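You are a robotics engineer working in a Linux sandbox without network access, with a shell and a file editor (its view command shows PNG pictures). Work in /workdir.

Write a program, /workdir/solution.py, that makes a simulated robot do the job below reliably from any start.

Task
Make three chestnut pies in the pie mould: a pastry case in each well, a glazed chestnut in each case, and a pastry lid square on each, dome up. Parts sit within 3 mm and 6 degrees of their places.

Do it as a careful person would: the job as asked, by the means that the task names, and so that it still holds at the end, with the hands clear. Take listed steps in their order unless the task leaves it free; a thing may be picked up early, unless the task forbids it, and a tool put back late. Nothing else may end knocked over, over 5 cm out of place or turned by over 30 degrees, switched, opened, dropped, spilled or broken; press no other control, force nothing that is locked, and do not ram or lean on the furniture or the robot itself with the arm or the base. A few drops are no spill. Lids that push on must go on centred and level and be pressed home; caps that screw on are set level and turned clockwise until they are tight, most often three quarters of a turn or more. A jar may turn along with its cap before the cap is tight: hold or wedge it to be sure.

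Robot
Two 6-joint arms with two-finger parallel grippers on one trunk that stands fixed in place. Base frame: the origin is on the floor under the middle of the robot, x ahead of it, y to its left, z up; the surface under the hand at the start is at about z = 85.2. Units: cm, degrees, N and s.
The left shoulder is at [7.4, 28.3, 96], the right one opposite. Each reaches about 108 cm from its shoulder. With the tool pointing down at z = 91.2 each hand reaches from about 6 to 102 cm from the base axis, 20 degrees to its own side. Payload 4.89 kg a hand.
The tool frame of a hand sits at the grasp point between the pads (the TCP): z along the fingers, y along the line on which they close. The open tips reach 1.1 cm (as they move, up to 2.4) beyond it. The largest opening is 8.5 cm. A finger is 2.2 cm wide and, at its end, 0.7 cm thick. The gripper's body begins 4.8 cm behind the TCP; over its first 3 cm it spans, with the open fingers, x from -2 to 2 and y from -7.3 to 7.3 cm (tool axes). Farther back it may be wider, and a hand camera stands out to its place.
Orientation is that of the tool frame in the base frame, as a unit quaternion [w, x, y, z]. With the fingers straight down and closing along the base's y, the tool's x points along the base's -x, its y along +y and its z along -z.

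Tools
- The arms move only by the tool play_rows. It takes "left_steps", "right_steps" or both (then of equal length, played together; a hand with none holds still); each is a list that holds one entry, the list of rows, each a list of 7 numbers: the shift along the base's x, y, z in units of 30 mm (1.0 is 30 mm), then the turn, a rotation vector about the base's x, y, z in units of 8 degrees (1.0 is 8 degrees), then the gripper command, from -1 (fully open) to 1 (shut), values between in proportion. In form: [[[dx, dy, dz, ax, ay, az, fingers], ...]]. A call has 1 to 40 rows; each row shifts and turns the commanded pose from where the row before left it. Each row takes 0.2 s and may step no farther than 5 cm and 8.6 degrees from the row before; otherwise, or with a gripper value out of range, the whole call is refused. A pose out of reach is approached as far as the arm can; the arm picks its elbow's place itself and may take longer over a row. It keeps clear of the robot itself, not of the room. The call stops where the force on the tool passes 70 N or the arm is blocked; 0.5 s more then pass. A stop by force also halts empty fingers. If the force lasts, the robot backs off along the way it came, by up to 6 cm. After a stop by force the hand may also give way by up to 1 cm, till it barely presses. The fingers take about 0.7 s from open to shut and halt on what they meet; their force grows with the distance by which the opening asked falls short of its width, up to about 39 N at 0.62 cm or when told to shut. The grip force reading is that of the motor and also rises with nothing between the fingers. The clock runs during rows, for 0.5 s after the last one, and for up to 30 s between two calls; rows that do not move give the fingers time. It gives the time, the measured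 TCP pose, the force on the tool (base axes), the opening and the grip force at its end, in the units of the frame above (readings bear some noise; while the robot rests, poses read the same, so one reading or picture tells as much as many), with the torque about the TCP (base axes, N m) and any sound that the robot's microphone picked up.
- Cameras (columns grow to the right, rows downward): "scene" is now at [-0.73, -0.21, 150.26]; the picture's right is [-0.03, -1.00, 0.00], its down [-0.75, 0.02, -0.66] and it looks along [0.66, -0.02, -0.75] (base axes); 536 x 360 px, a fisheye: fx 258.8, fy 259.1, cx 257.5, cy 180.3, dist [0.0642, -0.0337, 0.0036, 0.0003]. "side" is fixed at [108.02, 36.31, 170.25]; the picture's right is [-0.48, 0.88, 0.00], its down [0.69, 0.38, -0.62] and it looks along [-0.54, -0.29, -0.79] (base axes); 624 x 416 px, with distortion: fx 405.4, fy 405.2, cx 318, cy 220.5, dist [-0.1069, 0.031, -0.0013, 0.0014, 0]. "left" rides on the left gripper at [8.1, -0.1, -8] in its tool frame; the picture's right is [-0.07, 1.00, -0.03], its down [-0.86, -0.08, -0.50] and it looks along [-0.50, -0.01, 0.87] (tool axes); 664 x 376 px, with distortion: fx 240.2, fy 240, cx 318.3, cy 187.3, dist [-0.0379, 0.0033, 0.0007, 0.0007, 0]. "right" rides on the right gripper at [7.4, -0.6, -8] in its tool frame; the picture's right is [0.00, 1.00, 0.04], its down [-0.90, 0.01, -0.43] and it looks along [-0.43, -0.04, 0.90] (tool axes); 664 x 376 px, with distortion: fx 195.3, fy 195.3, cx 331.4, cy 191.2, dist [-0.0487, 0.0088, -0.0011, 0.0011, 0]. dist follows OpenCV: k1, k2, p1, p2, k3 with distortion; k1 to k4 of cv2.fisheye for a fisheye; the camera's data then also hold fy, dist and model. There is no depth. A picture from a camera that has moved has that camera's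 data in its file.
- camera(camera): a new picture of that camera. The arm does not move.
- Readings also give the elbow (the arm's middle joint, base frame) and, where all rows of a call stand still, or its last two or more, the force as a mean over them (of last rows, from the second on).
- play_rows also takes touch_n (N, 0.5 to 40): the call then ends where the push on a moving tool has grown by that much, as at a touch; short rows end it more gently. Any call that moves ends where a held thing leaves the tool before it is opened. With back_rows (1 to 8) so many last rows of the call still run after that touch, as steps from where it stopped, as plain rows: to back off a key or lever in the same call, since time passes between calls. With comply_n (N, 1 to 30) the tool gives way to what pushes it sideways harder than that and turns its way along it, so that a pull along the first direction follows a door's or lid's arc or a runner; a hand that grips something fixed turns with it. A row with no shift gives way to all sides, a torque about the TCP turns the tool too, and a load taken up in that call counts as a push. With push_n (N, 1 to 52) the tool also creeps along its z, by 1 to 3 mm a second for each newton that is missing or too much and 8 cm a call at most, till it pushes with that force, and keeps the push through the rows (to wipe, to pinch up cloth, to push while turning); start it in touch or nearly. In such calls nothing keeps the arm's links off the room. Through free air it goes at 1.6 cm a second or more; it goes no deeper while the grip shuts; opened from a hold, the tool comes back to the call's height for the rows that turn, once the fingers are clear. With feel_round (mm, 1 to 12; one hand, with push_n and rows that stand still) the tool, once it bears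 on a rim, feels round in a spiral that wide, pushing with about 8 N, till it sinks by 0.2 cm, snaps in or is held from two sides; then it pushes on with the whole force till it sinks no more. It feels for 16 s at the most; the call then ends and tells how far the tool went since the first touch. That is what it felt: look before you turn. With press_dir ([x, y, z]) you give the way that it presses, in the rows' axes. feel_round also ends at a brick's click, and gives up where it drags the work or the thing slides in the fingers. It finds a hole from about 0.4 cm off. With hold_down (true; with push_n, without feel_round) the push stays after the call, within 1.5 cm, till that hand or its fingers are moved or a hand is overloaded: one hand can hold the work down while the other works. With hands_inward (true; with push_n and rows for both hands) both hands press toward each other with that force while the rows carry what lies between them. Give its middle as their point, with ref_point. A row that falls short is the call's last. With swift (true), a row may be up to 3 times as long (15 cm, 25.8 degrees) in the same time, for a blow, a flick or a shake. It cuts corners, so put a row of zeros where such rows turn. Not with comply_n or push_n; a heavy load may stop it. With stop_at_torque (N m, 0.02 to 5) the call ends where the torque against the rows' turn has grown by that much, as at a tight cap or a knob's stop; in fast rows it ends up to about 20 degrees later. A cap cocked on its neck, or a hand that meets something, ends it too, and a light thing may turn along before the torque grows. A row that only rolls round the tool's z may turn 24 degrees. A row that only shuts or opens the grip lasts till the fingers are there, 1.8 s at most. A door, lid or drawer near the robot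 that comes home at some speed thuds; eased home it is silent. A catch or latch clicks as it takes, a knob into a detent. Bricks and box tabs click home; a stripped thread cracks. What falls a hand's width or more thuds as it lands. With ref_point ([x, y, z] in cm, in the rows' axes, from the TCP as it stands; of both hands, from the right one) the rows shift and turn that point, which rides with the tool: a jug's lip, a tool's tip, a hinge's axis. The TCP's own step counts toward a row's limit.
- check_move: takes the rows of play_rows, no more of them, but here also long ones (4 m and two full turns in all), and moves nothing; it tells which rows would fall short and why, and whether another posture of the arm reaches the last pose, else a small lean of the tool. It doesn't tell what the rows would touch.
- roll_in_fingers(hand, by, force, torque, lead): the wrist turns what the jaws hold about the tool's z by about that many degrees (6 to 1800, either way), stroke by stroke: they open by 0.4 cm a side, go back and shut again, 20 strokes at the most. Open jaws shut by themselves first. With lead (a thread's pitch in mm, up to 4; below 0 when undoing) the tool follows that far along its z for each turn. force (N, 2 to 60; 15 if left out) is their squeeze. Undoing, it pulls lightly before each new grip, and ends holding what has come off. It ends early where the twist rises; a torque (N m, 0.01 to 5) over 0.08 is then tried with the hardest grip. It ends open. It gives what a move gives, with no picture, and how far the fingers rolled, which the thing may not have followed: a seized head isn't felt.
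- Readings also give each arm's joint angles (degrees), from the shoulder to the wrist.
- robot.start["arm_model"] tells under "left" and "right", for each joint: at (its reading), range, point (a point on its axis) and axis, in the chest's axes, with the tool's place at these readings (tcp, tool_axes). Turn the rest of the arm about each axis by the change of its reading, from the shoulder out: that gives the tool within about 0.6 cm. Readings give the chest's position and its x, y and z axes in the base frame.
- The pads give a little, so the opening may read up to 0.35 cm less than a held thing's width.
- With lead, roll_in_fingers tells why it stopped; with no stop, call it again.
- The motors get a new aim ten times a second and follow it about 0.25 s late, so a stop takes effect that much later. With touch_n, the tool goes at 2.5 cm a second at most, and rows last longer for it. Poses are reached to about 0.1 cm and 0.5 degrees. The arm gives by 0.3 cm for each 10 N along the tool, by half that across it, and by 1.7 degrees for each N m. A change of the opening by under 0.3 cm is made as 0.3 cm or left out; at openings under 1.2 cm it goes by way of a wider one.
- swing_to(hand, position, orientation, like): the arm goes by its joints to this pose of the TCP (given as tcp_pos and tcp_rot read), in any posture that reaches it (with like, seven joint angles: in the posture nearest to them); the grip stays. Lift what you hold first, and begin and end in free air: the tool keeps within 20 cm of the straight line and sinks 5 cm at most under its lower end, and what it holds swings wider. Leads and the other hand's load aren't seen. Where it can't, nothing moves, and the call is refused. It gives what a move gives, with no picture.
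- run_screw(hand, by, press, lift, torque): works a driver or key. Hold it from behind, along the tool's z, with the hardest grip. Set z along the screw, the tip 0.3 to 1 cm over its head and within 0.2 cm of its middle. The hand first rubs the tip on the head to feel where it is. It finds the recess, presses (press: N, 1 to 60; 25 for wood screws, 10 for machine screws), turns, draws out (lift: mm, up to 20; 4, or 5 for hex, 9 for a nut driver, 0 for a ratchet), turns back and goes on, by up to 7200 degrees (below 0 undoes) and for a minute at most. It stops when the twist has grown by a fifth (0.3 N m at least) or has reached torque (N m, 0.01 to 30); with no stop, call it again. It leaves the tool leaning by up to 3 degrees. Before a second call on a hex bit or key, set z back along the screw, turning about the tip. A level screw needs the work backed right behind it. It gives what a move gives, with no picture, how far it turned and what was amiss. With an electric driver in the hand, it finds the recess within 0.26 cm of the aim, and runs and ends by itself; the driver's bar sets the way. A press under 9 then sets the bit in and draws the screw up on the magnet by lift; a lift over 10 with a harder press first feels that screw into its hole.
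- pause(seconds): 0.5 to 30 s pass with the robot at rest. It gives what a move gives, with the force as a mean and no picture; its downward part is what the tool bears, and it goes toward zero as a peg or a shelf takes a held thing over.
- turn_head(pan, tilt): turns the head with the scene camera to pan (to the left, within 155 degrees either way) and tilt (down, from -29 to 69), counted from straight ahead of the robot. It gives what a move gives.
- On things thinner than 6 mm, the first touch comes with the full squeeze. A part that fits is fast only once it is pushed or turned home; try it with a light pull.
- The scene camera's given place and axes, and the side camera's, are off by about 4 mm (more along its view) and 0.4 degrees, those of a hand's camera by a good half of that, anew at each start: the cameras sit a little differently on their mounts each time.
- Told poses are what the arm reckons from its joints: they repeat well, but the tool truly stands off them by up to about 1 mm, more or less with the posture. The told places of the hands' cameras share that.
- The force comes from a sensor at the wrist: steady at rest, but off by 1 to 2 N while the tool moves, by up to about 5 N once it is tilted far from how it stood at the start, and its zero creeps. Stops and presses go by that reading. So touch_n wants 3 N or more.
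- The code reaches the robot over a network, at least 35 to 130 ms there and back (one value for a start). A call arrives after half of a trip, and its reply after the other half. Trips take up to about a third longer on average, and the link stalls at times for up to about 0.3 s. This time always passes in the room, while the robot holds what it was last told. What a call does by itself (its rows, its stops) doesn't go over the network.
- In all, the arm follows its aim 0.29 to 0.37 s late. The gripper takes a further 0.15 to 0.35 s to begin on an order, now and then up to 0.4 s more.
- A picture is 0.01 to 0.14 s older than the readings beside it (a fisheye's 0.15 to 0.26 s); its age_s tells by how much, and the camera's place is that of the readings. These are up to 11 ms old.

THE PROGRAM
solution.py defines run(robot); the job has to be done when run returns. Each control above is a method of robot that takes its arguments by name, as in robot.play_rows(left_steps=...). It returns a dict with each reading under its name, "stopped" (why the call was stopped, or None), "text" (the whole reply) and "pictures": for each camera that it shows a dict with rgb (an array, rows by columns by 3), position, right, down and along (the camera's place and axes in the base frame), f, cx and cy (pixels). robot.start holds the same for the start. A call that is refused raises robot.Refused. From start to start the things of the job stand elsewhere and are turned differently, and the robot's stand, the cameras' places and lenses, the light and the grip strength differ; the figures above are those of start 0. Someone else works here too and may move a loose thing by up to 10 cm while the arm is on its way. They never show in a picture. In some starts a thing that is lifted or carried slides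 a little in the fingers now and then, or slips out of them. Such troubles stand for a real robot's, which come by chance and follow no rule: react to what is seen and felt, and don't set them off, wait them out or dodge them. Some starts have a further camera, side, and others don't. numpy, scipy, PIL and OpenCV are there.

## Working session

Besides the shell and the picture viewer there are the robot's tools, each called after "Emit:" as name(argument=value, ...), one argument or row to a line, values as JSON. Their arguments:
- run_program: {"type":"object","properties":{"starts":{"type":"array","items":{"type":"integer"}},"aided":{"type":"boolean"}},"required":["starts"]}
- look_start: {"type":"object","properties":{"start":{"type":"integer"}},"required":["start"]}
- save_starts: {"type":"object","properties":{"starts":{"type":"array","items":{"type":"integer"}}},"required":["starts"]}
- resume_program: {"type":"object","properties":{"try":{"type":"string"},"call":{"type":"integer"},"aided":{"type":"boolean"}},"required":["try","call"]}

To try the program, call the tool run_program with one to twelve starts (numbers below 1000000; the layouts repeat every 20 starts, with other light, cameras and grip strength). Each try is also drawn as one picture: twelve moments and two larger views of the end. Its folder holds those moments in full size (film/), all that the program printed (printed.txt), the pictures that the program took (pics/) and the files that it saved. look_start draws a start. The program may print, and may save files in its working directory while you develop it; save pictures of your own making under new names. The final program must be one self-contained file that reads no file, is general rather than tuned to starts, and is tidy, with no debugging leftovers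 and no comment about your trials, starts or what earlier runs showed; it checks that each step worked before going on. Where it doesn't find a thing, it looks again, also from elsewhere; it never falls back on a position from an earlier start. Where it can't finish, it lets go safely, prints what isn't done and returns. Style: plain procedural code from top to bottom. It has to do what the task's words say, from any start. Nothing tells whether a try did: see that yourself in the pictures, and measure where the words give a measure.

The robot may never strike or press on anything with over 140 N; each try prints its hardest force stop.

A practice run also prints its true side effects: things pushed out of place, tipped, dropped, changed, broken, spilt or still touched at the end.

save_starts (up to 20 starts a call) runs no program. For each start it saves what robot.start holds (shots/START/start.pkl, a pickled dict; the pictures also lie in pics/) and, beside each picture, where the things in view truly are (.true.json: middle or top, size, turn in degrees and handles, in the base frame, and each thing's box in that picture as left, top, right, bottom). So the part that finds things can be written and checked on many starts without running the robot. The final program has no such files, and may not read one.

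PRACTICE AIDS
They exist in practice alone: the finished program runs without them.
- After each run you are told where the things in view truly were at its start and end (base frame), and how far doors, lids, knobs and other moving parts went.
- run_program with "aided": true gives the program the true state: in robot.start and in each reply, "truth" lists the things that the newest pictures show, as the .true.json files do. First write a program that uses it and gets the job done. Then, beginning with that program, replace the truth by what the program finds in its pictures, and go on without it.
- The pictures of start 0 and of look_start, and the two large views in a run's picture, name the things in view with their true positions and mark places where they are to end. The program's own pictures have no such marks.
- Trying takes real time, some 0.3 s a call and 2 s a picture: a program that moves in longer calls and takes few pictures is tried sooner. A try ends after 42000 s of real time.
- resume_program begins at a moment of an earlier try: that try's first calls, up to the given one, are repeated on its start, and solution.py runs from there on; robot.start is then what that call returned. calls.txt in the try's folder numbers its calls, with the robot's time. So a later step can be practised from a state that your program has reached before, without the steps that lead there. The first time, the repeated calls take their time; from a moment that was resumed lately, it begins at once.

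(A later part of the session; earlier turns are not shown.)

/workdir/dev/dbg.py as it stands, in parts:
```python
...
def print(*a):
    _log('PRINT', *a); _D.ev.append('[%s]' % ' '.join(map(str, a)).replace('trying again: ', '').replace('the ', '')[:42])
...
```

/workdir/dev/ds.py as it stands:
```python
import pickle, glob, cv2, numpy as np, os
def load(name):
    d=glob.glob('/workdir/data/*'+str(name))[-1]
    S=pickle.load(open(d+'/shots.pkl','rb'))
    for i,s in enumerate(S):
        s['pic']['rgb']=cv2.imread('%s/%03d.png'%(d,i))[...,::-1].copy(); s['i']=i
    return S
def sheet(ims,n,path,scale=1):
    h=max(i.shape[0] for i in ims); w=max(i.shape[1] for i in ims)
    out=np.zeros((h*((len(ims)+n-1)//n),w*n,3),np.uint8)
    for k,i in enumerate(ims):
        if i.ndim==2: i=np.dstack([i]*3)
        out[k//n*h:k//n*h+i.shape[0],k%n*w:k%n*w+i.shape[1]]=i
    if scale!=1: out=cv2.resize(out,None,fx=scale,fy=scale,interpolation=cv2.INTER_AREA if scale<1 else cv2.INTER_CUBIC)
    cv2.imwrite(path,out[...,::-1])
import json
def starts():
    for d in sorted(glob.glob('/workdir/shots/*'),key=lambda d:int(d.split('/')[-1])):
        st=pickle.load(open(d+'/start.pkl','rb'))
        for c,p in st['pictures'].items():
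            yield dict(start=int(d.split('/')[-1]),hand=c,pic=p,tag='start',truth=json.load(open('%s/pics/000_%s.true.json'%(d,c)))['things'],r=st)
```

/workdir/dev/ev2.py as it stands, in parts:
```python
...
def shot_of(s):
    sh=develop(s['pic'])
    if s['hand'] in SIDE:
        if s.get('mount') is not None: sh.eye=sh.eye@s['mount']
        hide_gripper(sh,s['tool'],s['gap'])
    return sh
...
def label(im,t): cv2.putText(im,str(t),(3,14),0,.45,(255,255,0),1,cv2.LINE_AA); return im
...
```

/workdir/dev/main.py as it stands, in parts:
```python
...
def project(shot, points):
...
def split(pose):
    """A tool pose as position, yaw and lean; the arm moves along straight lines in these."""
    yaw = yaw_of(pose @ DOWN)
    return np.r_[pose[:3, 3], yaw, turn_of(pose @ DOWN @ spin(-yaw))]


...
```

Emit:
run_program(
  starts=[302,304,306,307,309,310,311,312,313,317],
  aided=true,
)

```text
start 302: the program ran to its end; ended at 584 s after 334 calls; force stops 0; side effects: none; picture: runs/027_start302/film.png
truly, at the start (base frame, cm): pie mould middle [59.7, -1.5, 85.7], turned -113.0 degrees; pastry case middle [57.3, 31.5, 86.7], turned 43.0 degrees; glazed chestnut middle [50.0, 11.3, 86.2], turned 84.0 degrees; pastry lid middle [73.4, 21.5, 86.1], turned 73.0 degrees; pastry case middle [68.2, 30.4, 86.7], turned 71.0 degrees; glazed chestnut middle [46.4, 16.2, 86.2], turned 154.0 degrees; pastry lid middle [44.5, -12.2, 86.1], turned 173.0 degrees; pastry case middle [36.4, -9.5, 86.7], turned 30.0 degrees; glazed chestnut middle [45.6, 11.0, 86.2], turned 178.0 degrees; pastry lid middle [51.8, -20.4, 86.1], turned -89.0 degrees; blue board middle [67.6, 29.2, 84.9], turned 53.0 degrees; shallow chestnut dish middle [47.6,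 14.9, 85.5], turned 69.0 degrees; green board middle [43.6, -12.9, 84.9], turned 51.0 degrees; kitchen scale middle [87.4, 39.2, 85.8], turned 76.0 degrees; scale power button middle [90.2, 33.2, 86.4], slid to -0.0 (shut 0.0, open 0.2); scale tare button middle [91.8, 42.8, 86.4], slid to -0.0 (shut 0.0, open 0.2)
truly, at the end (base frame, cm): pie mould middle [59.7, -1.5, 85.7], turned -113.0 degrees; pastry case middle [56.5, -9.1, 86.5], turned -23.0 degrees; glazed chestnut middle [59.8, -1.6, 86.5], turned 83.0 degrees; pastry lid middle [62.9, 6.1, 88.8], turned 67.0 degrees; pastry case middle [59.7, -1.5, 86.5], turned 67.0 degrees; glazed chestnut middle [62.8, 5.9, 86.5], turned 70.0 degrees; pastry lid middle [59.6, -1.5, 88.8], turned 158.0 degrees; pastry case middle [62.9, 6.0, 86.5], turned 67.0 degrees; glazed chestnut middle [56.5, -9.2, 86.5], turned -107.0 degrees; pastry lid middle [56.6, -9.0, 88.8], turned -113.0 degrees
truly, parts that move: scale power button slides from 0 (shut) to 2 (open) mm: -0 at the start, -0 to -0 on the way, -0 at the end; scale tare button slides from 0 (shut) to 2 (open) mm: -0 at the start, -0 to -0 on the way, -0 at the end
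M ca C F ca ca / ch N ch D ch N N ch D ch N N N / li li li /
OK 0.10 0.05 0.07 | 0.18 0.15/y16 0.15/y6 | 0.06 0.10 0.09 | 64 pics

start 304: the program ran to its end; ended at 539 s after 317 calls; force stops 0; side effects: none; picture: runs/027_start304/film.png
truly, at the start (base frame, cm): pie mould middle [61.2, -6.3, 86.3], turned 50.0 degrees; pastry case middle [61.4, 27.2, 87.3], turned -148.0 degrees; glazed chestnut middle [53.1, 2.9, 86.8], turned -115.0 degrees; pastry lid middle [29.7, -11.9, 86.7], turned -26.0 degrees; pastry case middle [76.4, 29.1, 86.7], turned -105.0 degrees; glazed chestnut middle [51.0, 8.0, 86.8], turned 135.0 degrees; pastry lid middle [37.2, -15.8, 86.7], turned 159.0 degrees; pastry case middle [73.3, 13.3, 87.3], turned -143.0 degrees; glazed chestnut middle [48.4, 3.2, 86.8], turned 97.0 degrees; pastry lid middle [44.9, -23.5, 86.7], turned -40.0 degrees; shallow chestnut dish middle [50.5, 3.7, 86.1], turned 42.0 degrees; blue board middle [67.7, 18.1, 85.5], turned 51.0 degrees; green board middle [38.0, -16.5, 85.5], turned 51.0 degrees
truly, at the end (base frame, cm): pie mould middle [61.2, -6.3, 86.3], turned 50.0 degrees; pastry case middle [61.3, -6.3, 87.1], turned 139.0 degrees; glazed chestnut middle [55.9, -12.5, 87.1], turned -130.0 degrees; pastry lid middle [61.2, -6.3, 89.4], turned -40.0 degrees; pastry case middle [56.0, -12.5, 87.1], turned -130.0 degrees; glazed chestnut middle [61.2, -6.4, 87.1], turned 60.0 degrees; pastry lid middle [66.5, -0.1, 89.4], turned 140.0 degrees; pastry case middle [66.6, -0.1, 87.1], turned -130.0 degrees; glazed chestnut middle [66.6, -0.1, 87.1], turned 62.0 degrees; pastry lid middle [56.0, -12.5, 89.4], turned -40.0 degrees
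truly, parts that move: scale power button slides from 0 (shut) to 2 (open) mm: -0 at the start, -0 to -0 on the way, -0 at the end; scale tare button slides from 0 (shut) to 2 (open) mm: -0 at the start, -0 to -0 on the way, -0 at the end
M ca C F ca ca !pick ca / ch D ch N ch N N ch N N touch / li li li /
OK 0.11 0.11 0.13 | 0.11/y12 0.11/y10 0.07 | 0.05 0.00 0.12 | 63 pics

start 306: the program ran to its end; ended at 879 s after 484 calls; force stops 0; side effects: none; picture: runs/027_start306/film.png
truly, at the start (base frame, cm): pie mould middle [53.5, 31.3, 85.3], turned -99.0 degrees; pastry case middle [26.5, 54.9, 86.0], turned 121.0 degrees; glazed chestnut middle [35.8, 34.8, 85.8], turned -73.0 degrees; pastry lid middle [34.0, 8.6, 85.7], turned 21.0 degrees; pastry case middle [37.9, 55.5, 86.3], turned 123.0 degrees; glazed chestnut middle [29.2, 37.1, 85.8], turned 15.0 degrees; pastry lid middle [42.8, 8.3, 85.7], turned 119.0 degrees; pastry case middle [49.2, 55.5, 86.3], turned -102.0 degrees; glazed chestnut middle [31.5, 33.0, 85.8], turned -97.0 degrees; pastry lid middle [53.8, 7.4, 85.7], turned 2.0 degrees; green board middle [44.0, 8.0, 84.5], turned 91.0 degrees; blue board middle [42.7, 56.8, 84.5], turned 85.0 degrees; shallow chestnut dish middle [32.3, 36.9, 85.0], turned 97.0 degrees; scale power button middle [57.7, 65.0, 86.0], slid to -0.0 (shut 0.0, open 0.2); kitchen scale middle [54.1, 70.5, 85.3], turned 83.0 degrees; small pan support middle [75.7, 40.6, 86.9], turned 91.0 degrees
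truly, at the end (base frame, cm): pie mould middle [53.5, 31.3, 85.3], turned -99.0 degrees; pastry case middle [53.5, 31.5, 86.1], turned 81.0 degrees; glazed chestnut middle [52.2, 23.3, 86.1], turned -96.0 degrees; pastry lid middle [43.2, 34.1, 85.1], turned 58.0 degrees; pastry case middle [52.3, 23.3, 86.1], turned 81.0 degrees; glazed chestnut middle [53.4, 31.4, 86.1], turned -90.0 degrees; pastry lid middle [53.5, 31.5, 88.4], turned 171.0 degrees; pastry case middle [54.9, 39.5, 86.1], turned 171.0 degrees; glazed chestnut middle [54.9, 39.6, 86.1], turned -78.0 degrees; pastry lid middle [52.4, 23.3, 88.4], turned -8.0 degrees; blue board middle [42.7, 56.8, 84.5], turned 85.0 degrees; kitchen scale middle [54.1, 70.5, 85.3], turned 83.0 degrees; shallow chestnut dish middle [32.3, 36.9, 85.0], turned 97.0 degrees
truly, parts that move: scale power button slides from 0 (shut) to 2 (open) mm: -0 at the start, -0 to -0 on the way, -0 at the end; scale tare button slides from 0 (shut) to 2 (open) mm: -0 at the start, -0 to -0 on the way, -0 at the end
M ca C F ca ca ca ca ca ca ca ca ca ca / ch D ch N ch N ch D ch N N / li li li slip PUT_ !place li li li li li li li li li li li li li li li li li li li li li li li C F li / li li li li li li li li li li li li li li li li li li li li li li li li [not done: no lid at its place in well 1]
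BAD 0.16 0.21 0.14 | 0.24/y21 0.15/y9 0.11/y3 | -- 0.20 0.21 | 133 pics

start 307: the program ran to its end; ended at 2696 s after 1611 calls; force stops 0; side effects: none; picture: runs/027_start307/film.png
truly, at the start (base frame, cm): pie mould middle [62.6, -5.8, 86.2], turned 94.0 degrees; pastry case middle [38.3, 17.0, 87.2], turned -75.0 degrees; glazed chestnut middle [52.1, -11.5, 86.7], turned 35.0 degrees; pastry lid middle [47.0, -25.4, 86.6], turned 169.0 degrees; pastry case middle [52.1, 28.1, 86.6], turned 79.0 degrees; glazed chestnut middle [45.9, -12.4, 86.7], turned -109.0 degrees; pastry lid middle [56.2, -27.2, 86.6], turned 177.0 degrees; pastry case middle [64.3, -27.5, 87.2], turned -108.0 degrees; glazed chestnut middle [48.6, -16.5, 86.7], turned 55.0 degrees; pastry lid middle [60.9, 16.4, 86.6], turned 176.0 degrees; blue board middle [50.3, 15.5, 85.4], turned 95.0 degrees; green board middle [56.8, -27.4, 85.4], turned 89.0 degrees; shallow chestnut dish middle [48.1, -13.5, 85.9], turned 108.0 degrees; kitchen scale middle [67.5, 43.7, 86.2], turned 136.0 degrees; scale power button middle [74.1, 43.2, 86.9], slid to -0.0 (shut 0.0, open 0.2); scale tare button middle [66.6, 49.3, 86.9], slid to -0.0 (shut 0.0, open 0.2)
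truly, at the end (base frame, cm): pie mould middle [62.5, -5.8, 86.2], turned 94.0 degrees; pastry case middle [62.6, -5.7, 87.0], turned -86.0 degrees; glazed chestnut middle [52.1, -11.5, 86.7], turned 35.0 degrees; pastry lid middle [47.0, -25.4, 86.6], turned 169.0 degrees; pastry case middle [61.9, 2.2, 87.0], turned 94.0 degrees; glazed chestnut middle [61.6, 1.9, 87.0], turned -78.0 degrees; pastry lid middle [56.2, -27.2, 86.6], turned 177.0 degrees; pastry case middle [63.1, -13.9, 87.0], turned -86.0 degrees; glazed chestnut middle [46.2, -15.3, 86.7], turned 138.0 degrees; pastry lid middle [60.9, 16.4, 86.6], turned 176.0 degrees; egg wash bowl middle [63.8, 68.8, 87.4], turned 41.0 degrees; kitchen scale middle [67.5, 43.7, 86.2], turned 136.0 degrees
truly, parts that move: scale power button slides from 0 (shut) to 2 (open) mm: -0 at the start, -0 to -0 on the way, -0 at the end; scale tare button slides from 0 (shut) to 2 (open) mm: -0 at the start, -0 to -0 on the way, -0 at the end
M ca C F ca ca / ch touch [fingers met something on way to a chestnut] PUT_ ch ch N N N !check ch ch touch touch touch PUT_ !place ch touch touch touch PUT_ !place ch D ch touch touch touch PUT_ !place ch touch touch touch PUT_ !place ch touch touch touch PUT_ !place ch touch touch touch PUT_ !place ch touch touch touch PUT_ !place ch touch touch touch PUT_ !place ch touch touch touch PUT_ touch !place ch touch touch touch PUT_ !place ch touch touch touch PUT_ touch !place ch touch touch touch PUT_ touch !place ch touch touch touch PUT_ touch !place ch touch touch touch PUT_ touch !place ch touch touch touch PUT_ touch !place ch D ch touch touch touch PUT_ touch !place ch touch touch touch PUT_ touch !place ch touch touch touch PUT_ touch !place ch touch touch touch PUT_ touch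 !place / ch touch touch touch PUT_ !place ch touch touch touch PUT_ touch !place ch touch touch touch PUT_ !plac
BAD 0.10 0.15 0.19 | -- -- 0.58/y8 | -- -- -- | 253 pics

start 309: the program ran to its end; ended at 666 s after 402 calls; force stops 0; side effects: none; picture: runs/027_start309/film.png
truly, at the start (base frame, cm): pie mould middle [66.4, -11.5, 85.2], turned 46.0 degrees; pastry case middle [64.3, 13.9, 85.6], turned -99.0 degrees; glazed chestnut middle [56.4, 2.4, 85.7], turned -126.0 degrees; pastry lid middle [51.9, -23.4, 85.6], turned 117.0 degrees; pastry case middle [82.9, 14.7, 86.2], turned -94.0 degrees; glazed chestnut middle [54.1, 7.5, 85.7], turned 118.0 degrees; pastry lid middle [46.5, -15.7, 85.6], turned 115.0 degrees; pastry case middle [75.4, 17.8, 86.2], turned -105.0 degrees; glazed chestnut middle [51.9, 1.6, 85.7], turned 179.0 degrees; pastry lid middle [88.1, 8.8, 85.6], turned -62.0 degrees; shallow chestnut dish middle [53.5, 3.2, 84.9], turned 51.0 degrees; blue board middle [46.3, -17.6, 84.4], turned 35.0 degrees; green board middle [81.9, 13.0, 84.4], turned 45.0 degrees
truly, at the end (base frame, cm): pie mould middle [66.4, -11.5, 85.2], turned 46.0 degrees; pastry case middle [72.3, -5.6, 86.0], turned -135.0 degrees; glazed chestnut middle [60.9, -17.2, 86.0], turned -131.0 degrees; pastry lid middle [60.6, -17.4, 88.3], turned 136.0 degrees; pastry case middle [66.5, -11.4, 86.0], turned -135.0 degrees; glazed chestnut middle [66.4, -11.4, 86.0], turned 41.0 degrees; pastry lid middle [66.5, -11.4, 88.3], turned 136.0 degrees; pastry case middle [60.8, -17.4, 86.0], turned -133.0 degrees; glazed chestnut middle [72.2, -5.6, 86.0], turned -139.0 degrees; pastry lid middle [72.3, -5.4, 88.3], turned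 -134.0 degrees
truly, parts that move: scale power button slides from 0 (shut) to 2 (open) mm: -0 at the start, -0 to -0 on the way, -0 at the end; scale tare button slides from 0 (shut) to 2 (open) mm: -0 at the start, -0 to -0 on the way, -0 at the end
M ca C F ca ca / ch ch D ch N N ch N / li li li A F [mould is not where it was] PUT_ M li C F li li li A / A A
OK 0.17 0.15 0.16 | 0.09/y-5 0.11/y-5 0.29/y3 | 0.29 0.14 0.07 | 83 pics

start 310: the program ran to its end; ended at 766 s after 440 calls; force stops 0; side effects: none; picture: runs/027_start310/film.png
truly, at the start (base frame, cm): pie mould middle [62.3, -10.8, 86.4], turned 63.0 degrees; pastry case middle [82.2, 24.0, 86.8], turned -62.0 degrees; glazed chestnut middle [48.8, -7.0, 86.9], turned -53.0 degrees; pastry lid middle [44.2, -25.6, 86.8], turned -19.0 degrees; pastry case middle [58.8, 9.3, 86.8], turned -37.0 degrees; glazed chestnut middle [45.4, -2.9, 86.9], turned 108.0 degrees; pastry lid middle [37.4, -21.3, 86.8], turned -30.0 degrees; pastry case middle [33.6, -13.3, 87.4], turned -112.0 degrees; glazed chestnut middle [42.5, -5.4, 86.9], turned -96.0 degrees; pastry lid middle [80.8, 4.8, 86.8], turned -115.0 degrees; green board middle [39.5, -20.6, 85.6], turned 42.0 degrees; shallow chestnut dish middle [46.5, -5.8, 86.2], turned 46.0 degrees; small pan support middle [88.6, -21.2, 88.0], turned 56.0 degrees; large pan support middle [87.1, -44.7, 88.0], turned 29.0 degrees; blue board middle [73.8, 12.7, 85.6], turned 46.0 degrees
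truly, at the end (base frame, cm): pie mould middle [62.3, -10.8, 86.4], turned 63.0 degrees; pastry case middle [58.6, -18.2, 87.2], turned -27.0 degrees; glazed chestnut middle [66.0, -3.6, 87.2], turned -107.0 degrees; pastry lid middle [62.3, -10.9, 89.5], turned -27.0 degrees; pastry case middle [66.0, -3.5, 87.2], turned -27.0 degrees; glazed chestnut middle [62.3, -10.8, 87.2], turned 63.0 degrees; pastry lid middle [66.0, -3.5, 89.5], turned -27.0 degrees; pastry case middle [62.3, -10.9, 87.2], turned -117.0 degrees; glazed chestnut middle [58.6, -18.1, 87.2], turned -106.0 degrees; pastry lid middle [68.4, -9.7, 88.2], turned 153.0 degrees
truly, parts that move: scale power button slides from 0 (shut) to 2 (open) mm: -0 at the start, -0 to -0 on the way, -0 at the end; scale tare button slides from 0 (shut) to 2 (open) mm: -0 at the start, -0 to -0 on the way, -0 at the end
M ca C F ca ca slip PUT_ !place ca !check / ch N N ch N N ch N N / li li li slip PUT_ !place li F F F PUT_ !place li slip PUT_ !place li li li li li li li / F li li li li li li [not done: no lid at its place in well 1]
BAD 0.11 0.11 0.05 | 0.05/y11 0.05 0.12/y10 | 2.50 0.10 0.02 | 99 pics

start 311: the program ran to its end; ended at 531 s after 316 calls; force stops 0; side effects: none; picture: runs/027_start311/film.png
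truly, at the start (base frame, cm): pie mould middle [60.7, 4.6, 85.2], turned -96.0 degrees; pastry case middle [61.9, -18.4, 86.1], turned 99.0 degrees; glazed chestnut middle [42.3, 4.3, 85.6], turned 124.0 degrees; pastry lid middle [43.0, -17.9, 85.6], turned -104.0 degrees; pastry case middle [42.5, 16.3, 85.5], turned -180.0 degrees; glazed chestnut middle [37.3, 5.9, 85.6], turned -42.0 degrees; pastry lid middle [53.8, -18.6, 85.6], turned 112.0 degrees; pastry case middle [62.6, 26.4, 86.1], turned -25.0 degrees; glazed chestnut middle [37.4, -0.5, 85.6], turned 165.0 degrees; pastry lid middle [46.1, 31.1, 85.6], turned 112.0 degrees; green board middle [51.8, -16.4, 84.4], turned 90.0 degrees; blue board middle [53.2, 29.1, 84.4], turned 82.0 degrees; scale power button middle [65.8, 45.3, 85.8], slid to -0.0 (shut 0.0, open 0.2); kitchen scale middle [59.7, 47.6, 85.2], turned 120.0 degrees; shallow chestnut dish middle [39.7, 3.5, 84.9], turned 72.0 degrees; scale tare button middle [60.3, 53.3, 85.8], slid to -0.0 (shut 0.0, open 0.2)
truly, at the end (base frame, cm): pie mould middle [60.7, 4.6, 85.2], turned -96.0 degrees; pastry case middle [59.9, -3.6, 85.9], turned 174.0 degrees; glazed chestnut middle [61.5, 12.9, 85.9], turned 86.0 degrees; pastry lid middle [59.9, -3.6, 88.3], turned -96.0 degrees; pastry case middle [61.6, 12.9, 85.9], turned 174.0 degrees; glazed chestnut middle [59.8, -3.4, 85.9], turned -94.0 degrees; pastry lid middle [60.7, 4.6, 88.3], turned 174.0 degrees; pastry case middle [60.7, 4.7, 85.9], turned -6.0 degrees; glazed chestnut middle [60.7, 4.7, 85.9], turned -91.0 degrees; pastry lid middle [61.5, 12.8, 88.3], turned 84.0 degrees; scale tare button middle [60.3, 53.3, 85.8], slid to -0.0 (shut 0.0, open 0.2); kitchen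 scale middle [59.7, 47.6, 85.2], turned 120.0 degrees; egg wash bowl middle [63.3, 72.6, 86.4], turned 79.0 degrees; scale power button middle [65.8, 45.3, 85.8], slid to -0.0 (shut 0.0, open 0.2); blue board middle [53.2, 29.1, 84.4], turned 82.0 degrees
truly, parts that move: scale power button slides from 0 (shut) to 2 (open) mm: -0 at the start, -0 to -0 on the way, -0 at the end; scale tare button slides from 0 (shut) to 2 (open) mm: -0 at the start, -0 to -0 on the way, -0 at the end
M ca C F ca ca / ch D ch N N ch D ch N N ch / li li li /
OK 0.18 0.11 0.06 | 0.15 0.11/y5 0.19 | 0.04 0.00 0.04 | 62 pics

start 312: the program ran to its end; ended at 611 s after 363 calls; force stops 0; side effects: none; picture: runs/027_start312/film.png
truly, at the start (base frame, cm): pie mould middle [54.9, 26.5, 85.3], turned 85.0 degrees; pastry case middle [41.6, 38.2, 85.7], turned -126.0 degrees; glazed chestnut middle [43.4, 22.1, 85.8], turned 28.0 degrees; pastry lid middle [37.0, 1.6, 85.7], turned 113.0 degrees; pastry case middle [47.8, 49.5, 86.3], turned -22.0 degrees; glazed chestnut middle [38.2, 23.2, 85.8], turned -132.0 degrees; pastry lid middle [55.7, 46.3, 85.7], turned -130.0 degrees; pastry case middle [44.9, 5.9, 86.3], turned 142.0 degrees; glazed chestnut middle [39.8, 18.5, 85.8], turned 97.0 degrees; pastry lid middle [54.0, 4.1, 85.7], turned -168.0 degrees; green board middle [46.7, 4.7, 84.5], turned 95.0 degrees; blue board middle [48.1, 48.4, 84.5], turned 85.0 degrees; shallow chestnut dish middle [40.8, 21.3, 85.1], turned 79.0 degrees; scale power button middle [67.2, 64.0, 86.0], slid to -0.0 (shut 0.0, open 0.2)
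truly, at the end (base frame, cm): pie mould middle [54.9, 26.5, 85.3], turned 85.0 degrees; pastry case middle [54.1, 18.2, 86.1], turned 174.0 degrees; glazed chestnut middle [55.7, 34.5, 86.1], turned 87.0 degrees; pastry lid middle [55.0, 26.5, 88.4], turned 175.0 degrees; pastry case middle [55.7, 34.6, 86.1], turned -96.0 degrees; glazed chestnut middle [54.2, 18.2, 86.1], turned -84.0 degrees; pastry lid middle [53.2, 40.2, 86.6], turned -164.0 degrees; pastry case middle [54.9, 26.4, 86.1], turned 174.0 degrees; glazed chestnut middle [55.0, 26.5, 86.1], turned 87.0 degrees; pastry lid middle [54.1, 18.3, 88.4], turned 175.0 degrees; blue board middle [48.1, 48.4, 84.5], turned 85.0 degrees; kitchen scale middle [68.3, 70.5, 85.4], turned 41.0 degrees
truly, parts that move: scale power button slides from 0 (shut) to 2 (open) mm: -0 at the start, -0 to -0 on the way, -0 at the end; scale tare button slides from 0 (shut) to 2 (open) mm: -0 at the start, -0 to -0 on the way, -0 at the end
M ca C F ca ca / ch N ch N N ch / li slip PUT_ !place li li li li C F li li li li li li li li / li li li li li li li li li [not done: no lid at its place in well 1]
BAD 0.09 0.11 0.15 | 0.18 0.11 0.16/y11 | -- 0.10 0.05 | 91 pics

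start 313: the program ran to its end; ended at 702 s after 424 calls; force stops 0; side effects: none; picture: runs/027_start313/film.png
truly, at the start (base frame, cm): pie mould middle [65.4, -7.5, 86.6], turned -142.0 degrees; pastry case middle [36.0, -12.7, 87.6], turned 42.0 degrees; glazed chestnut middle [59.0, 5.2, 87.1], turned -149.0 degrees; pastry lid middle [82.8, 7.6, 87.0], turned 46.0 degrees; pastry case middle [82.4, 25.6, 87.0], turned 111.0 degrees; glazed chestnut middle [59.4, 11.7, 87.1], turned 140.0 degrees; pastry lid middle [42.9, -17.3, 87.0], turned 134.0 degrees; pastry case middle [74.7, 10.3, 87.6], turned 130.0 degrees; glazed chestnut middle [56.0, 8.1, 87.1], turned -126.0 degrees; pastry lid middle [48.9, -23.7, 87.0], turned 170.0 degrees; green board middle [41.8, -19.2, 85.8], turned 45.0 degrees; shallow chestnut dish middle [58.7, 7.7, 86.3], turned 46.0 degrees; blue board middle [75.5, 12.7, 85.8], turned 48.0 degrees
truly, at the end (base frame, cm): pie mould middle [65.4, -7.5, 86.6], turned -142.0 degrees; pastry case middle [59.0, -12.5, 87.4], turned 38.0 degrees; glazed chestnut middle [59.0, -12.5, 87.4], turned -126.0 degrees; pastry lid middle [71.9, -2.5, 89.7], turned 38.0 degrees; pastry case middle [71.8, -2.7, 87.4], turned 38.0 degrees; glazed chestnut middle [65.5, -7.5, 87.4], turned 50.0 degrees; pastry lid middle [59.0, -12.5, 89.7], turned 128.0 degrees; pastry case middle [65.4, -7.5, 87.4], turned 128.0 degrees; glazed chestnut middle [71.9, -2.6, 87.4], turned -141.0 degrees; pastry lid middle [65.4, -7.4, 89.7], turned 128.0 degrees
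truly, parts that move: scale power button slides from 0 (shut) to 2 (open) mm: -0 at the start, -0 to -0 on the way, -0 at the end; scale tare button slides from 0 (shut) to 2 (open) mm: -0 at the start, -0 to -0 on the way, -0 at the end
M ca C F ca ca / ch D ch N N ch N N N ch N / li A li li A !check li li li li li li / li li A !check !pick li li li [not done: no lid at its place in well 3]
OK 0.11 0.05 0.29 | 0.11/y16 0.11/y12 0.21 | 0.09 0.10 0.11 | 91 pics

start 317: the program ran to its end; ended at 565 s after 340 calls; force stops 0; side effects: none; picture: runs/027_start317/film.png
truly, at the start (base frame, cm): pie mould middle [69.1, -10.9, 85.5], turned -132.0 degrees; pastry case middle [79.3, 23.1, 85.8], turned -53.0 degrees; glazed chestnut middle [52.8, -7.0, 85.9], turned 95.0 degrees; pastry lid middle [43.5, -14.9, 85.9], turned 129.0 degrees; pastry case middle [68.8, 6.2, 85.8], turned -49.0 degrees; glazed chestnut middle [51.3, 0.3, 85.9], turned 114.0 degrees; pastry lid middle [50.1, -22.2, 85.9], turned 43.0 degrees; pastry case middle [85.0, 1.1, 86.4], turned -11.0 degrees; glazed chestnut middle [48.4, -6.5, 85.9], turned -49.0 degrees; pastry lid middle [57.9, -26.9, 85.9], turned -47.0 degrees; green board middle [51.4, -22.8, 84.7], turned 51.0 degrees; shallow chestnut dish middle [51.7, -3.6, 85.2], turned 38.0 degrees; large pan support middle [93.0, -41.8, 87.1], turned 36.0 degrees; small pan support middle [92.7, -22.3, 87.0], turned 60.0 degrees
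truly, at the end (base frame, cm): pie mould middle [69.1, -10.9, 85.5], turned -132.0 degrees; pastry case middle [69.1, -11.0, 86.2], turned -132.0 degrees; glazed chestnut middle [63.7, -17.0, 86.2], turned 56.0 degrees; pastry lid middle [74.6, -4.8, 88.6], turned 138.0 degrees; pastry case middle [63.7, -17.1, 86.2], turned -42.0 degrees; glazed chestnut middle [69.3, -10.9, 86.2], turned 56.0 degrees; pastry lid middle [63.6, -17.0, 88.6], turned 48.0 degrees; pastry case middle [74.7, -4.8, 86.2], turned -42.0 degrees; glazed chestnut middle [74.6, -4.7, 86.2], turned -125.0 degrees; pastry lid middle [69.1, -10.8, 88.6], turned -42.0 degrees
truly, parts that move: scale power button slides from 0 (shut) to 2 (open) mm: -0 at the start, -0 to -0 on the way, -0 at the end; scale tare button slides from 0 (shut) to 2 (open) mm: -0 at the start, -0 to -0 on the way, -0 at the end
M ca C F ca ca / ch D ch D touch !pick ch N N ch D ch N N ch N / li li li /
OK 0.10 0.11 0.18 | 0.14/y7 0.21/y8 0.13/y8 | 0.04 0.10 0.04 | 65 pics
```

```bash
cd /workdir && for s in 306 310 312; do echo == $s; grep -n -B5 -A3 "left the tool" runs/027_start$s/log.txt | cut -c1-190; done
```

```text
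== 306
280-497   pic 64 pick
281-500    grip 6.60 6.65 0.1 [-0.1, 0.1, -0.2] <33.93 8.65 90.76 y-68.9 t0.2> err [ 0.01  0.02 -0.  ]
282-507    grip 5.00 5.11 2.0 [0.2, 0.1, 0.6] <33.93 8.65 87.15 y-68.9 t0.4> err [-0.03  0.01  0.02]
283-507    pick  -> True
284-507 PLACE  lid way(left c1 <33.92 8.63 84.95 y21.4 t0.0> q270 lean0 w0)
285:512    STOP stopped in row 16 (left hand): the held thing left the tool; the comma [-0.2, 0.3, -0.6] <51.55 34.79 92.32 y-17.9 t0.3> 5.04 0.0
286-515    grip 5.00 5.04 0.1 [-0.1, -0.2, -0.2] <54.80 39.58 92.37 y-8.6 t0.3> err [0.01 0.05 0.02]
287-515 PUT_BACK  lid
288-517    grip 5.00 5.04 0.0 [-0.2, -0.2, -0.4] <54.80 39.58 92.36 y-8.6 t0.3> err [0.01 0.05 0.01]
== 310
59-114   pic 15 pick
60-117    grip 6.60 6.64 0.1 [-0.6, 0.0, -0.7] <82.26 23.99 91.79 y28.1 t0.1> err [ 0.04 -0.01 -0.04]
61-123    grip 5.00 5.13 3.0 [-0.4, -0.5, 1.1] <82.21 24.06 89.33 y27.7 t0.1> err [0.03 0.03 0.04]
62-123    pick  -> True
63-123 PLACE  case way(left c1 <82.22 24.00 85.21 y27.7 t0.0> q0 lean0 w0)
64:130    STOP stopped in row 23 (left hand): the held thing left the tool; the comma [-0.2, -0.4, -0.7] <59.00 -17.18 94.27 y-25.7 t0.3> 4.99 0.0
65-133    grip 5.00 4.99 0.1 [-0.1, 0.2, -0.2] <58.62 -18.11 94.27 y-27.3 t0.2> err [ 0.06  0.02 -0.  ]
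66-133 PUT_BACK  case
67-135    grip 5.00 4.99 0.0 [0.1, 0.1, -0.5] <58.62 -18.11 94.27 y-27.3 t0.2> err [ 0.06  0.02 -0.  ]
--
256-471   pic 56 pick
257-473    grip 6.60 6.61 0.0 [-0.4, -0.8, 0.1] <80.78 4.88 91.82 y-25.3 t0.2> err [-0.02  0.01 -0.01]
258-480    grip 5.00 5.08 3.1 [-0.3, -0.6, 2.3] <80.82 4.85 88.24 y-24.8 t0.3> err [0.02 0.01 0.09]
259-480    pick  -> True
260-480 PLACE  lid way(left c1 <80.80 4.87 86.01 y64.9 t0.0> q270 lean0 w0)
261:484    STOP stopped in row 7 (left hand): the held thing left the tool; the comman [-0.5, 0.0, -0.6] <73.15 -2.96 93.42 y-25.8 t0.6> 4.99 0.0
262-489    grip 5.00 4.99 0.0 [-0.2, 0.0, -1.4] <58.52 -18.15 93.40 y-27.2 t0.2> err [-0.03 -0.01 -0.02]
263-489 PUT_BACK  lid
264-490    grip 5.00 4.99 0.1 [-0.1, 0.1, -1.2] <58.52 -18.15 93.40 y-27.2 t0.2> err [-0.03 -0.01 -0.02]
--
302-560   pic 66 pick
303-562    grip 6.60 6.64 0.0 [-0.4, -0.6, -0.4] <76.99 0.92 91.82 y64.7 t9.3> err [-0.04 -0.01 -0.01]
304-569    grip 5.00 5.13 2.7 [-0.5, -0.7, 1.9] <77.04 0.92 88.06 y64.2 t9.2> err [-0.03 -0.01  0.05]
305-569    pick  -> True
306-569 PLACE  lid way(left c2 <77.29 1.20 85.83 y64.5 t9.4> q0 lean0 w0)
307:574    STOP stopped in row 14 (left hand): the held thing left the tool; the comma [0.4, 0.3, -0.2] <62.91 -13.63 93.42 y-5.7 t2.0> 5.05 0.1
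308-577    grip 5.00 5.05 0.1 [-0.2, -0.2, -0.3] <58.59 -18.14 93.40 y-27.2 t0.2> err [ 0.05 -0.01 -0.02]
309-577 PUT_BACK  lid
310-579    grip 5.00 5.05 0.1 [0.4, -0.2, -0.1] <58.59 -18.14 93.40 y-27.2 t0.2> err [ 0.05 -0.01 -0.02]
== 312
187-306   pic 42 pick
188-308    grip 6.60 6.64 0.1 [-0.5, -0.2, 0.1] <55.67 46.27 90.84 y49.7 t0.1> err [-0.02  0.02  0.06]
189-314    grip 5.00 5.13 2.2 [0.0, 0.2, 1.9] <55.69 46.29 87.17 y49.7 t0.1> err [-0.01  0.04  0.02]
190-314    pick  -> True
191-314 PLACE  lid way(left c0 <55.69 46.25 84.92 y49.8 t0.0> q0 lean0 w1)
192:319    STOP stopped in row 8 (left hand): the held thing left the tool; the comman [-0.2, 0.4, -0.4] <55.22 31.16 92.37 y7.7 t0.2> 5.04 0.1
193-322    grip 5.00 5.04 0.0 [0.2, 0.4, 0.0] <55.00 26.46 92.38 y-5.6 t0.3> err [-0.03  0.01  0.01]
194-322 PUT_BACK  lid
195-323    grip 5.00 5.04 0.0 [-0.1, 0.2, 0.2] <55.00 26.46 92.38 y-5.6 t0.3> err [-0.03  0.01  0.01]
```

```bash
cd /workdir/dev && cat > t20.py <<'E'
# crops round a true thing: python t20.py run:index:name:x:y ...
from ev2 import *; import sys
ims=[]
for a in sys.argv[1:]:
    n,i,x,y=a.split(':'); S=load(n); p=np.array([float(x),float(y)])
    def d(s):
        e=s['pic']['position']; return norm(np.array(e)-(*p,92))+100*(s['i']<int(i))+100*(s['i']>int(i)+8)
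    s=min(S,key=d); t=min(s['truth'],key=lambda t:norm(t['centre'][:2]-p)); print(a,s['i'],s['tag'],{k:t[k] for k in('name','centre','yaw','tilt','foot_top_z')})
    sh=shot_of(s); c=project(sh,np.array([t['centre']],float))[0]; z=330/ (14*sh.lens['f']/norm(sh.eye[:3,3]-t['centre']))
    ims.append(label(cv2.warpAffine(s['pic']['rgb'],np.c_[z*np.eye(2),165-z*c],(330,330),flags=cv2.INTER_CUBIC),a))
sheet(ims,4,'../v/a.png')
E
python t20.py 306:66:43.2:34.1 310:60:77.3:1.2 310:70:68.4:-9.7 312:44:53.2:40.2
```

```text
306:66:43.2:34.1 69 bring {'name': 'pastry lid', 'centre': [43.2, 34.1, 85.1], 'yaw': 58.0, 'tilt': 180, 'foot_top_z': [84.2, 86.0]}
310:60:77.3:1.2 66 pick {'name': 'pastry lid', 'centre': [77.2, 1.1, 86.7], 'yaw': -115.0, 'tilt': 9, 'foot_top_z': [85.3, 88.1]}
310:70:68.4:-9.7 71 bring {'name': 'pastry lid', 'centre': [68.4, -9.7, 88.2], 'yaw': 153.0, 'tilt': 64, 'foot_top_z': [85.3, 91.2]}
312:44:53.2:40.2 46 place {'name': 'pastry lid', 'centre': [53.2, 40.2, 86.6], 'yaw': -164.0, 'tilt': 37, 'foot_top_z': [84.2, 89.0]}
```

View /workdir/v/a.png

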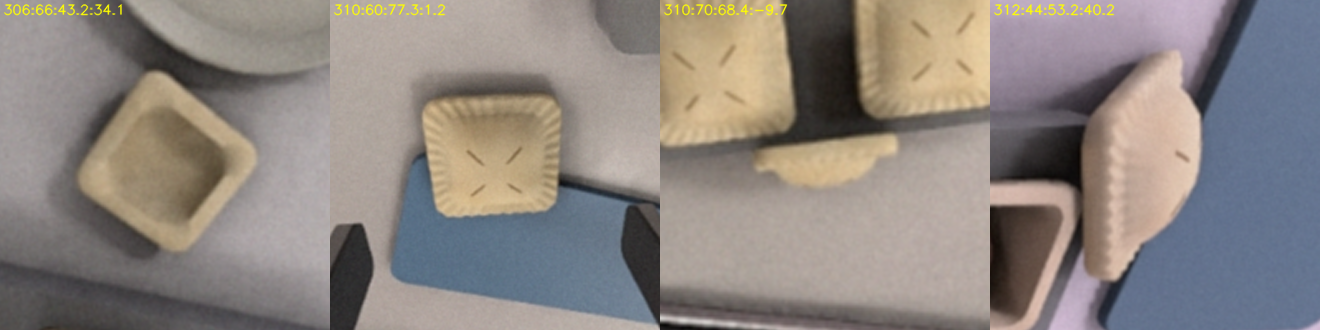

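```bash
cd /workdir && grep -h "LOST\|near off" runs/018*/printed.txt runs/012*/printed.txt | cut -c1-140; for s in 306 310 312; do echo == $s; grep -h "in_hand" runs/027_start$s/log.txt | cut -c1-100; done; echo; sed -n '/REVIEW  case/,$p' runs/027_start307/log.txt | grep -v "pic \|track\|spot_" | sed -n 8,52p | cut -c1-165
```

```text
    case 0 near off [ 0.01 -0.1  -0.08] yaw -1 tilt 9 gap 5.21 1.9
  LOST case 1 [87.0, 22.5, 87.2] y-105.0 t7 [85.3, 89.1] table 85.4
  LOST case 1 [87.1, 22.2, 87.2] y-105.0 t7 [85.3, 89.1] table 85.4
  LOST case 1 [86.9, 21.9, 87.2] y-105.0 t8 [85.3, 89.2] table 85.4
  LOST case 1 [87.1, 21.6, 87.2] y-105.0 t8 [85.3, 89.2] table 85.4
    nut 1 near off [-0.02  0.03 -0.02] yaw 2 tilt 4 gap 2.92 8.3
    case 0 near off [-0.09 -0.14 -0.02] yaw -1 tilt 9 gap 5.21 1.8
    case 0 near off [0.13 0.1  0.01] yaw -0 tilt 10 gap 5.21 1.8
    case 2 near off [ 0.07  0.04 -0.18] yaw -0 tilt 0 gap 5.21 1.8
    lid 2 near off [ 0.05  0.03 -0.17] yaw 0 tilt 0 gap 5.21 1.9
  LOST case 2 [76.1, 17.1, 86.2] y-97.0 t0 [84.7, 87.6] table 84.1
    nut 1 near off [-0.06  0.08 -0.22] yaw 0 tilt 0 gap 2.79 0.9
    lid 0 near off [ 0.18 -0.02 -0.08] yaw -0 tilt 0 gap 5.21 2.0
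    case 0 near off [-0.01 -0.03 -0.17] yaw 0 tilt 0 gap 5.22 1.7
  LOST nut 0 [74.1, -11.0, 86.5] y-114.0 t0 [85.5, 87.6] table 85.0
  LOST nut 0 [74.1, -11.1, 86.5] y-116.0 t0 [85.5, 87.6] table 85.0
  LOST nut 0 [74.0, -11.1, 86.5] y-116.0 t0 [85.5, 87.6] table 85.0
  LOST nut 0 [73.9, -11.1, 86.5] y-117.0 t0 [85.5, 87.6] table 85.0
== 306
90    in_hand <-0.08 -0.02 -0.06 y0.1 t0.2>  o0.94 i0.87 s0.65 5.11 2.4
128    in_hand <0.02 0.02 -0.07 y0.2 t0.2>  o0.88 i0.83 s0.64 5.08 2.3
163    in_hand <-0.06 0.01 -0.03 y-0.2 t0.1>  o0.81 i0.81 s0.65 5.08 2.1
230    in_hand <-0.08 0.00 -0.08 y-0.0 t0.0>  o0.96 i0.96 s0.60 2.97 7.5
283    in_hand <-0.12 0.04 0.17 y-0.1 t0.0>  o0.98 i0.98 s0.62 3.01 10.0
364    in_hand <-0.04 0.01 -0.07 y-0.3 t0.0>  o0.97 i0.97 s0.58 2.9 5.3
446    in_hand <0.00 0.01 -0.15 y-0.1 t0.2>  o0.60 i0.96 s0.67 5.11 2.5
478    in_hand <0.14 0.02 -0.17 y-0.0 t0.8>  o0.57 i0.97 s0.64 5.08 2.6
== 310
60    in_hand <0.01 0.01 -0.07 y-0.2 t0.1>  o0.95 i0.82 s0.65 5.13 2.1
94    in_hand <0.03 0.00 -0.12 y-0.2 t0.2>  o0.96 i0.87 s0.65 5.08 2.1
160    in_hand <-0.03 -0.04 -0.12 y0.2 t0.5>  o0.97 i0.80 s0.64 5.08 2.8
211    in_hand <-0.08 0.00 -0.09 y-0.1 t0.0>  o0.97 i0.97 s0.60 2.93 6.1
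277    in_hand <0.02 -0.02 0.09 y-0.6 t0.0>  o0.96 i0.96 s0.61 2.99 8.4
340    in_hand <-0.04 -0.00 -0.09 y-0.2 t0.0>  o0.98 i0.98 s0.62 2.96 8.7
424    in_hand <0.17 -0.02 -0.36 y-0.1 t0.3>  o0.59 i0.96 s0.69 5.08 2.4
455    in_hand <0.17 -0.02 -0.27 y-0.2 t0.3>  o0.59 i0.96 s0.69 5.13 2.2
516    in_hand <0.17 -0.02 -0.22 y-0.2 t0.2>  o0.57 i0.96 s0.65 5.08 3.0
522    in_hand <0.19 -0.01 -0.17 y-0.3 t0.3>  o0.58 i0.96 s0.66 5.08 2.3
529    in_hand <0.17 0.01 -0.22 y-0.1 t0.4>  o0.56 i0.96 s0.65 5.08 2.9
== 312
57    in_hand <-0.03 -0.04 -0.06 y-0.3 t0.2>  o0.92 i0.79 s0.65 5.13 2.7
90    in_hand <-0.02 -0.02 -0.09 y-0.2 t0.4>  o0.91 i0.79 s0.67 5.13 2.2
122    in_hand <-0.01 -0.03 -0.63 y-0.4 t0.4>  o0.90 i0.67 s0.68 5.08 3.0
164    in_hand <-0.02 -0.04 0.06 y0.0 t0.0>  o0.91 i0.91 s0.65 2.97 6.8
210    in_hand <0.05 -0.01 -0.11 y-0.3 t0.0>  o0.94 i0.94 s0.64 2.97 8.3
275    in_hand <-0.02 -0.06 -0.05 y-0.3 t0.0>  o0.91 i0.91 s0.63 2.97 7.4
348    in_hand <0.02 -0.03 -0.14 y-0.5 t0.3>  o0.60 i0.95 s0.69 5.13 3.1
379    in_hand <0.10 -0.02 -0.14 y-0.5 t0.2>  o0.59 i0.95 s0.66 5.13 2.6

149 BRING  chestnut [(46 -12 0.75), (49 -17 0.73), (53 -12 0.73), (16 -13 0.29)]
156 PICK  chestnut way(left c0 <52.06 -11.52 85.28 y35.3 t0.0> q270 lean0 w2) 
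162    grip 3.60 3.59 0.0 [-0.2, 0.3, 0.4] <52.06 -11.56 91.63 y-54.8 t0.1> err [ 0.   -0.04  0.02]
166    STOP stopped in row 10 (left hand): the force on the tool changed by as muc [0.2, 0.6, 1.2] <52.07 -11.49 89.02 y-54.8 t0.1> 3.59 0.1
166 PRINT trying again: the fingers met something on the way to a chestnut
166 PUT_BACK  chestnut
166 BRING  chestnut [(49 -17 0.73), (16 -13 0.29), (46 -12 1.00), (52 -12 1.00)]
170 BRING  chestnut [(49 -17 0.73), (16 -13 0.29), (52 -12 1.00)]
171 PICK  chestnut way(left c1 <45.89 -12.37 85.26 y-109.6 t0.0> q90 lean0 w2) 
177    grip 3.60 3.63 0.1 [-0.1, 0.1, 0.8] <45.88 -12.44 91.57 y-19.3 t0.1> err [-0.01 -0.07 -0.04]
184    grip 2.65 3.0 11.2 [0.2, 0.7, 0.2] <45.92 -12.32 88.52 y-19.3 t0.1> err [0.   0.02 0.03]
184    pick  -> True
184 PLACE  chestnut way(left c1 <45.89 -12.37 85.26 y-109.6 t0.0> q90 lean0 w2)
188    in_hand <0.09 -0.00 -0.13 y-0.4 t0.0>  o0.77 i0.77 s0.64 3.0 11.0
196    grip 3.10 3.0 0.1 [0.2, 0.0, -0.8] <62.01 2.40 90.17 y3.7 t0.2> err [ 0.04 -0.02  0.01]
199    grip 2.70 2.79 0.0 [0.2, 0.0, -0.2] <62.01 2.40 90.18 y3.7 t0.2> err [ 0.04 -0.02  0.02]
201    grip 2.70 2.79 0.1 [0.0, 0.3, -0.3] <62.01 2.40 90.18 y3.7 t0.2> err [ 0.04 -0.02  0.02]
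201    place  -> True
204    inspect ('chestnut', 2) <0.26 0.21 0.80 y-140.5 t0.0> 5 85.41 y93.4 t0.0> o0.80 i0.98 s1.00 TRUE [ 0.54  0.3   0.05 13.06  0.  ]
204 NUDGE  2 <61.71 2.75 85.81 y-46.6 t0.0> 0 0.29
218    inspect ('chestnut', 2) <-0.00 0.30 0.80 y-156.9 t0.0> 1 85.41 y93.6 t0.0> o0.80 i0.98 s1.00 TRUE [ 0.04  0.34  0.05 14.09  0.  ]
218 NUDGE  2 <61.66 2.48 85.81 y-63.0 t0.0> 90 0.35
235    inspect ('chestnut', 2) <0.07 -0.22 0.80 y100.0 t0.0> 4 85.41 y93.9 t0.0> o0.94 i0.98 s1.00 TRUE [ 0.12  0.04  0.05 14.12  0.  ]
235 NUDGE  2 <62.17 2.62 85.81 y-166.1 t0.0> 270 0.21
254    inspect ('chestnut', 2) None 1 85.41 y93.8 t0.0> o0.94 i0.97 s1.00 TRUE [ 0.12  0.04  0.05 14.11  0.  ]
254    check  -> False
254 BRING  chestnut [(49 -17 0.73), (16 -13 0.29), (52 -12 1.00), (62 2 2.00)]
256 BRING  chestnut [(49 -17 0.73), (16 -13 0.29), (52 -12 1.00)]
259 PICK  chestnut way(left c0 <48.56 -16.57 85.37 y54.5 t0.0> q270 lean0 w2) 
264    grip 3.60 3.67 0.0 [0.6, 0.9, -0.2] <48.59 -16.60 91.60 y-35.4 t0.3> err [ 0.03 -0.03 -0.01]
270    grip 2.65 3.0 10.3 [0.6, 0.2, 0.1] <48.54 -16.56 88.46 y-35.4 t0.5> err [-0.03 -0.02 -0.  ]
270    pick  -> True
270 PLACE  chestnut way(left c0 <48.56 -16.57 85.37 y54.5 t0.0> q270 lean0 w2)
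276    in_hand <0.24 -0.07 -0.20 y-0.4 t0.0>  o0.62 i0.62 s0.65 3.0 9.8
280    STOP stopped in row 8 (left hand): the force on the tool changed by as much [0.7, 0.1, 1.1] <61.78 2.39 90.81 y3.7 t0.2> 3.0 10.2
282    in_hand <0.18 -0.03 -0.16 y-0.7 t0.0>  o0.55 i0.55 s0.65 3.0 10.3
286    STOP stopped in row 8 (left hand): the force on the tool changed by as much [0.5, 0.2, 0.8] <61.87 2.40 90.79 y3.7 t0.2> 3.0 10.0
288    in_hand <0.16 -0.03 -0.07 y-0.5 t0.0>  o0.57 i0.57 s0.65 3.0 9.6
293    STOP stopped in row 9 (left hand): the force on the tool changed by as much [0.8, 0.2, 0.9] <61.85 2.47 90.77 y4.0 t0.4> 3.0 10.3
293 PUT_BACK  chestnut
306    grip 3.60 3.59 0.1 [0.7, 0.5, 0.0] <48.51 -16.58 88.41 y-35.5 t0.2> err [-0.06 -0.04 -0.05]
307    place  -> False
307 BRING  chestnut [(16 -13 0.29), (52 -12 1.00), (49 -17 1.00)]
310 PICK  chestnut way(left c0 <48.54 -16.58 85.31 y53.9 t0.0> q270 lean0 w2) 
316    grip 3.60 3.63 0.1 [0.5, 0.3, 0.0] <48.56 -16.58 91.63 y-36.2 t0.2> err [0.02 0.   0.02]
```

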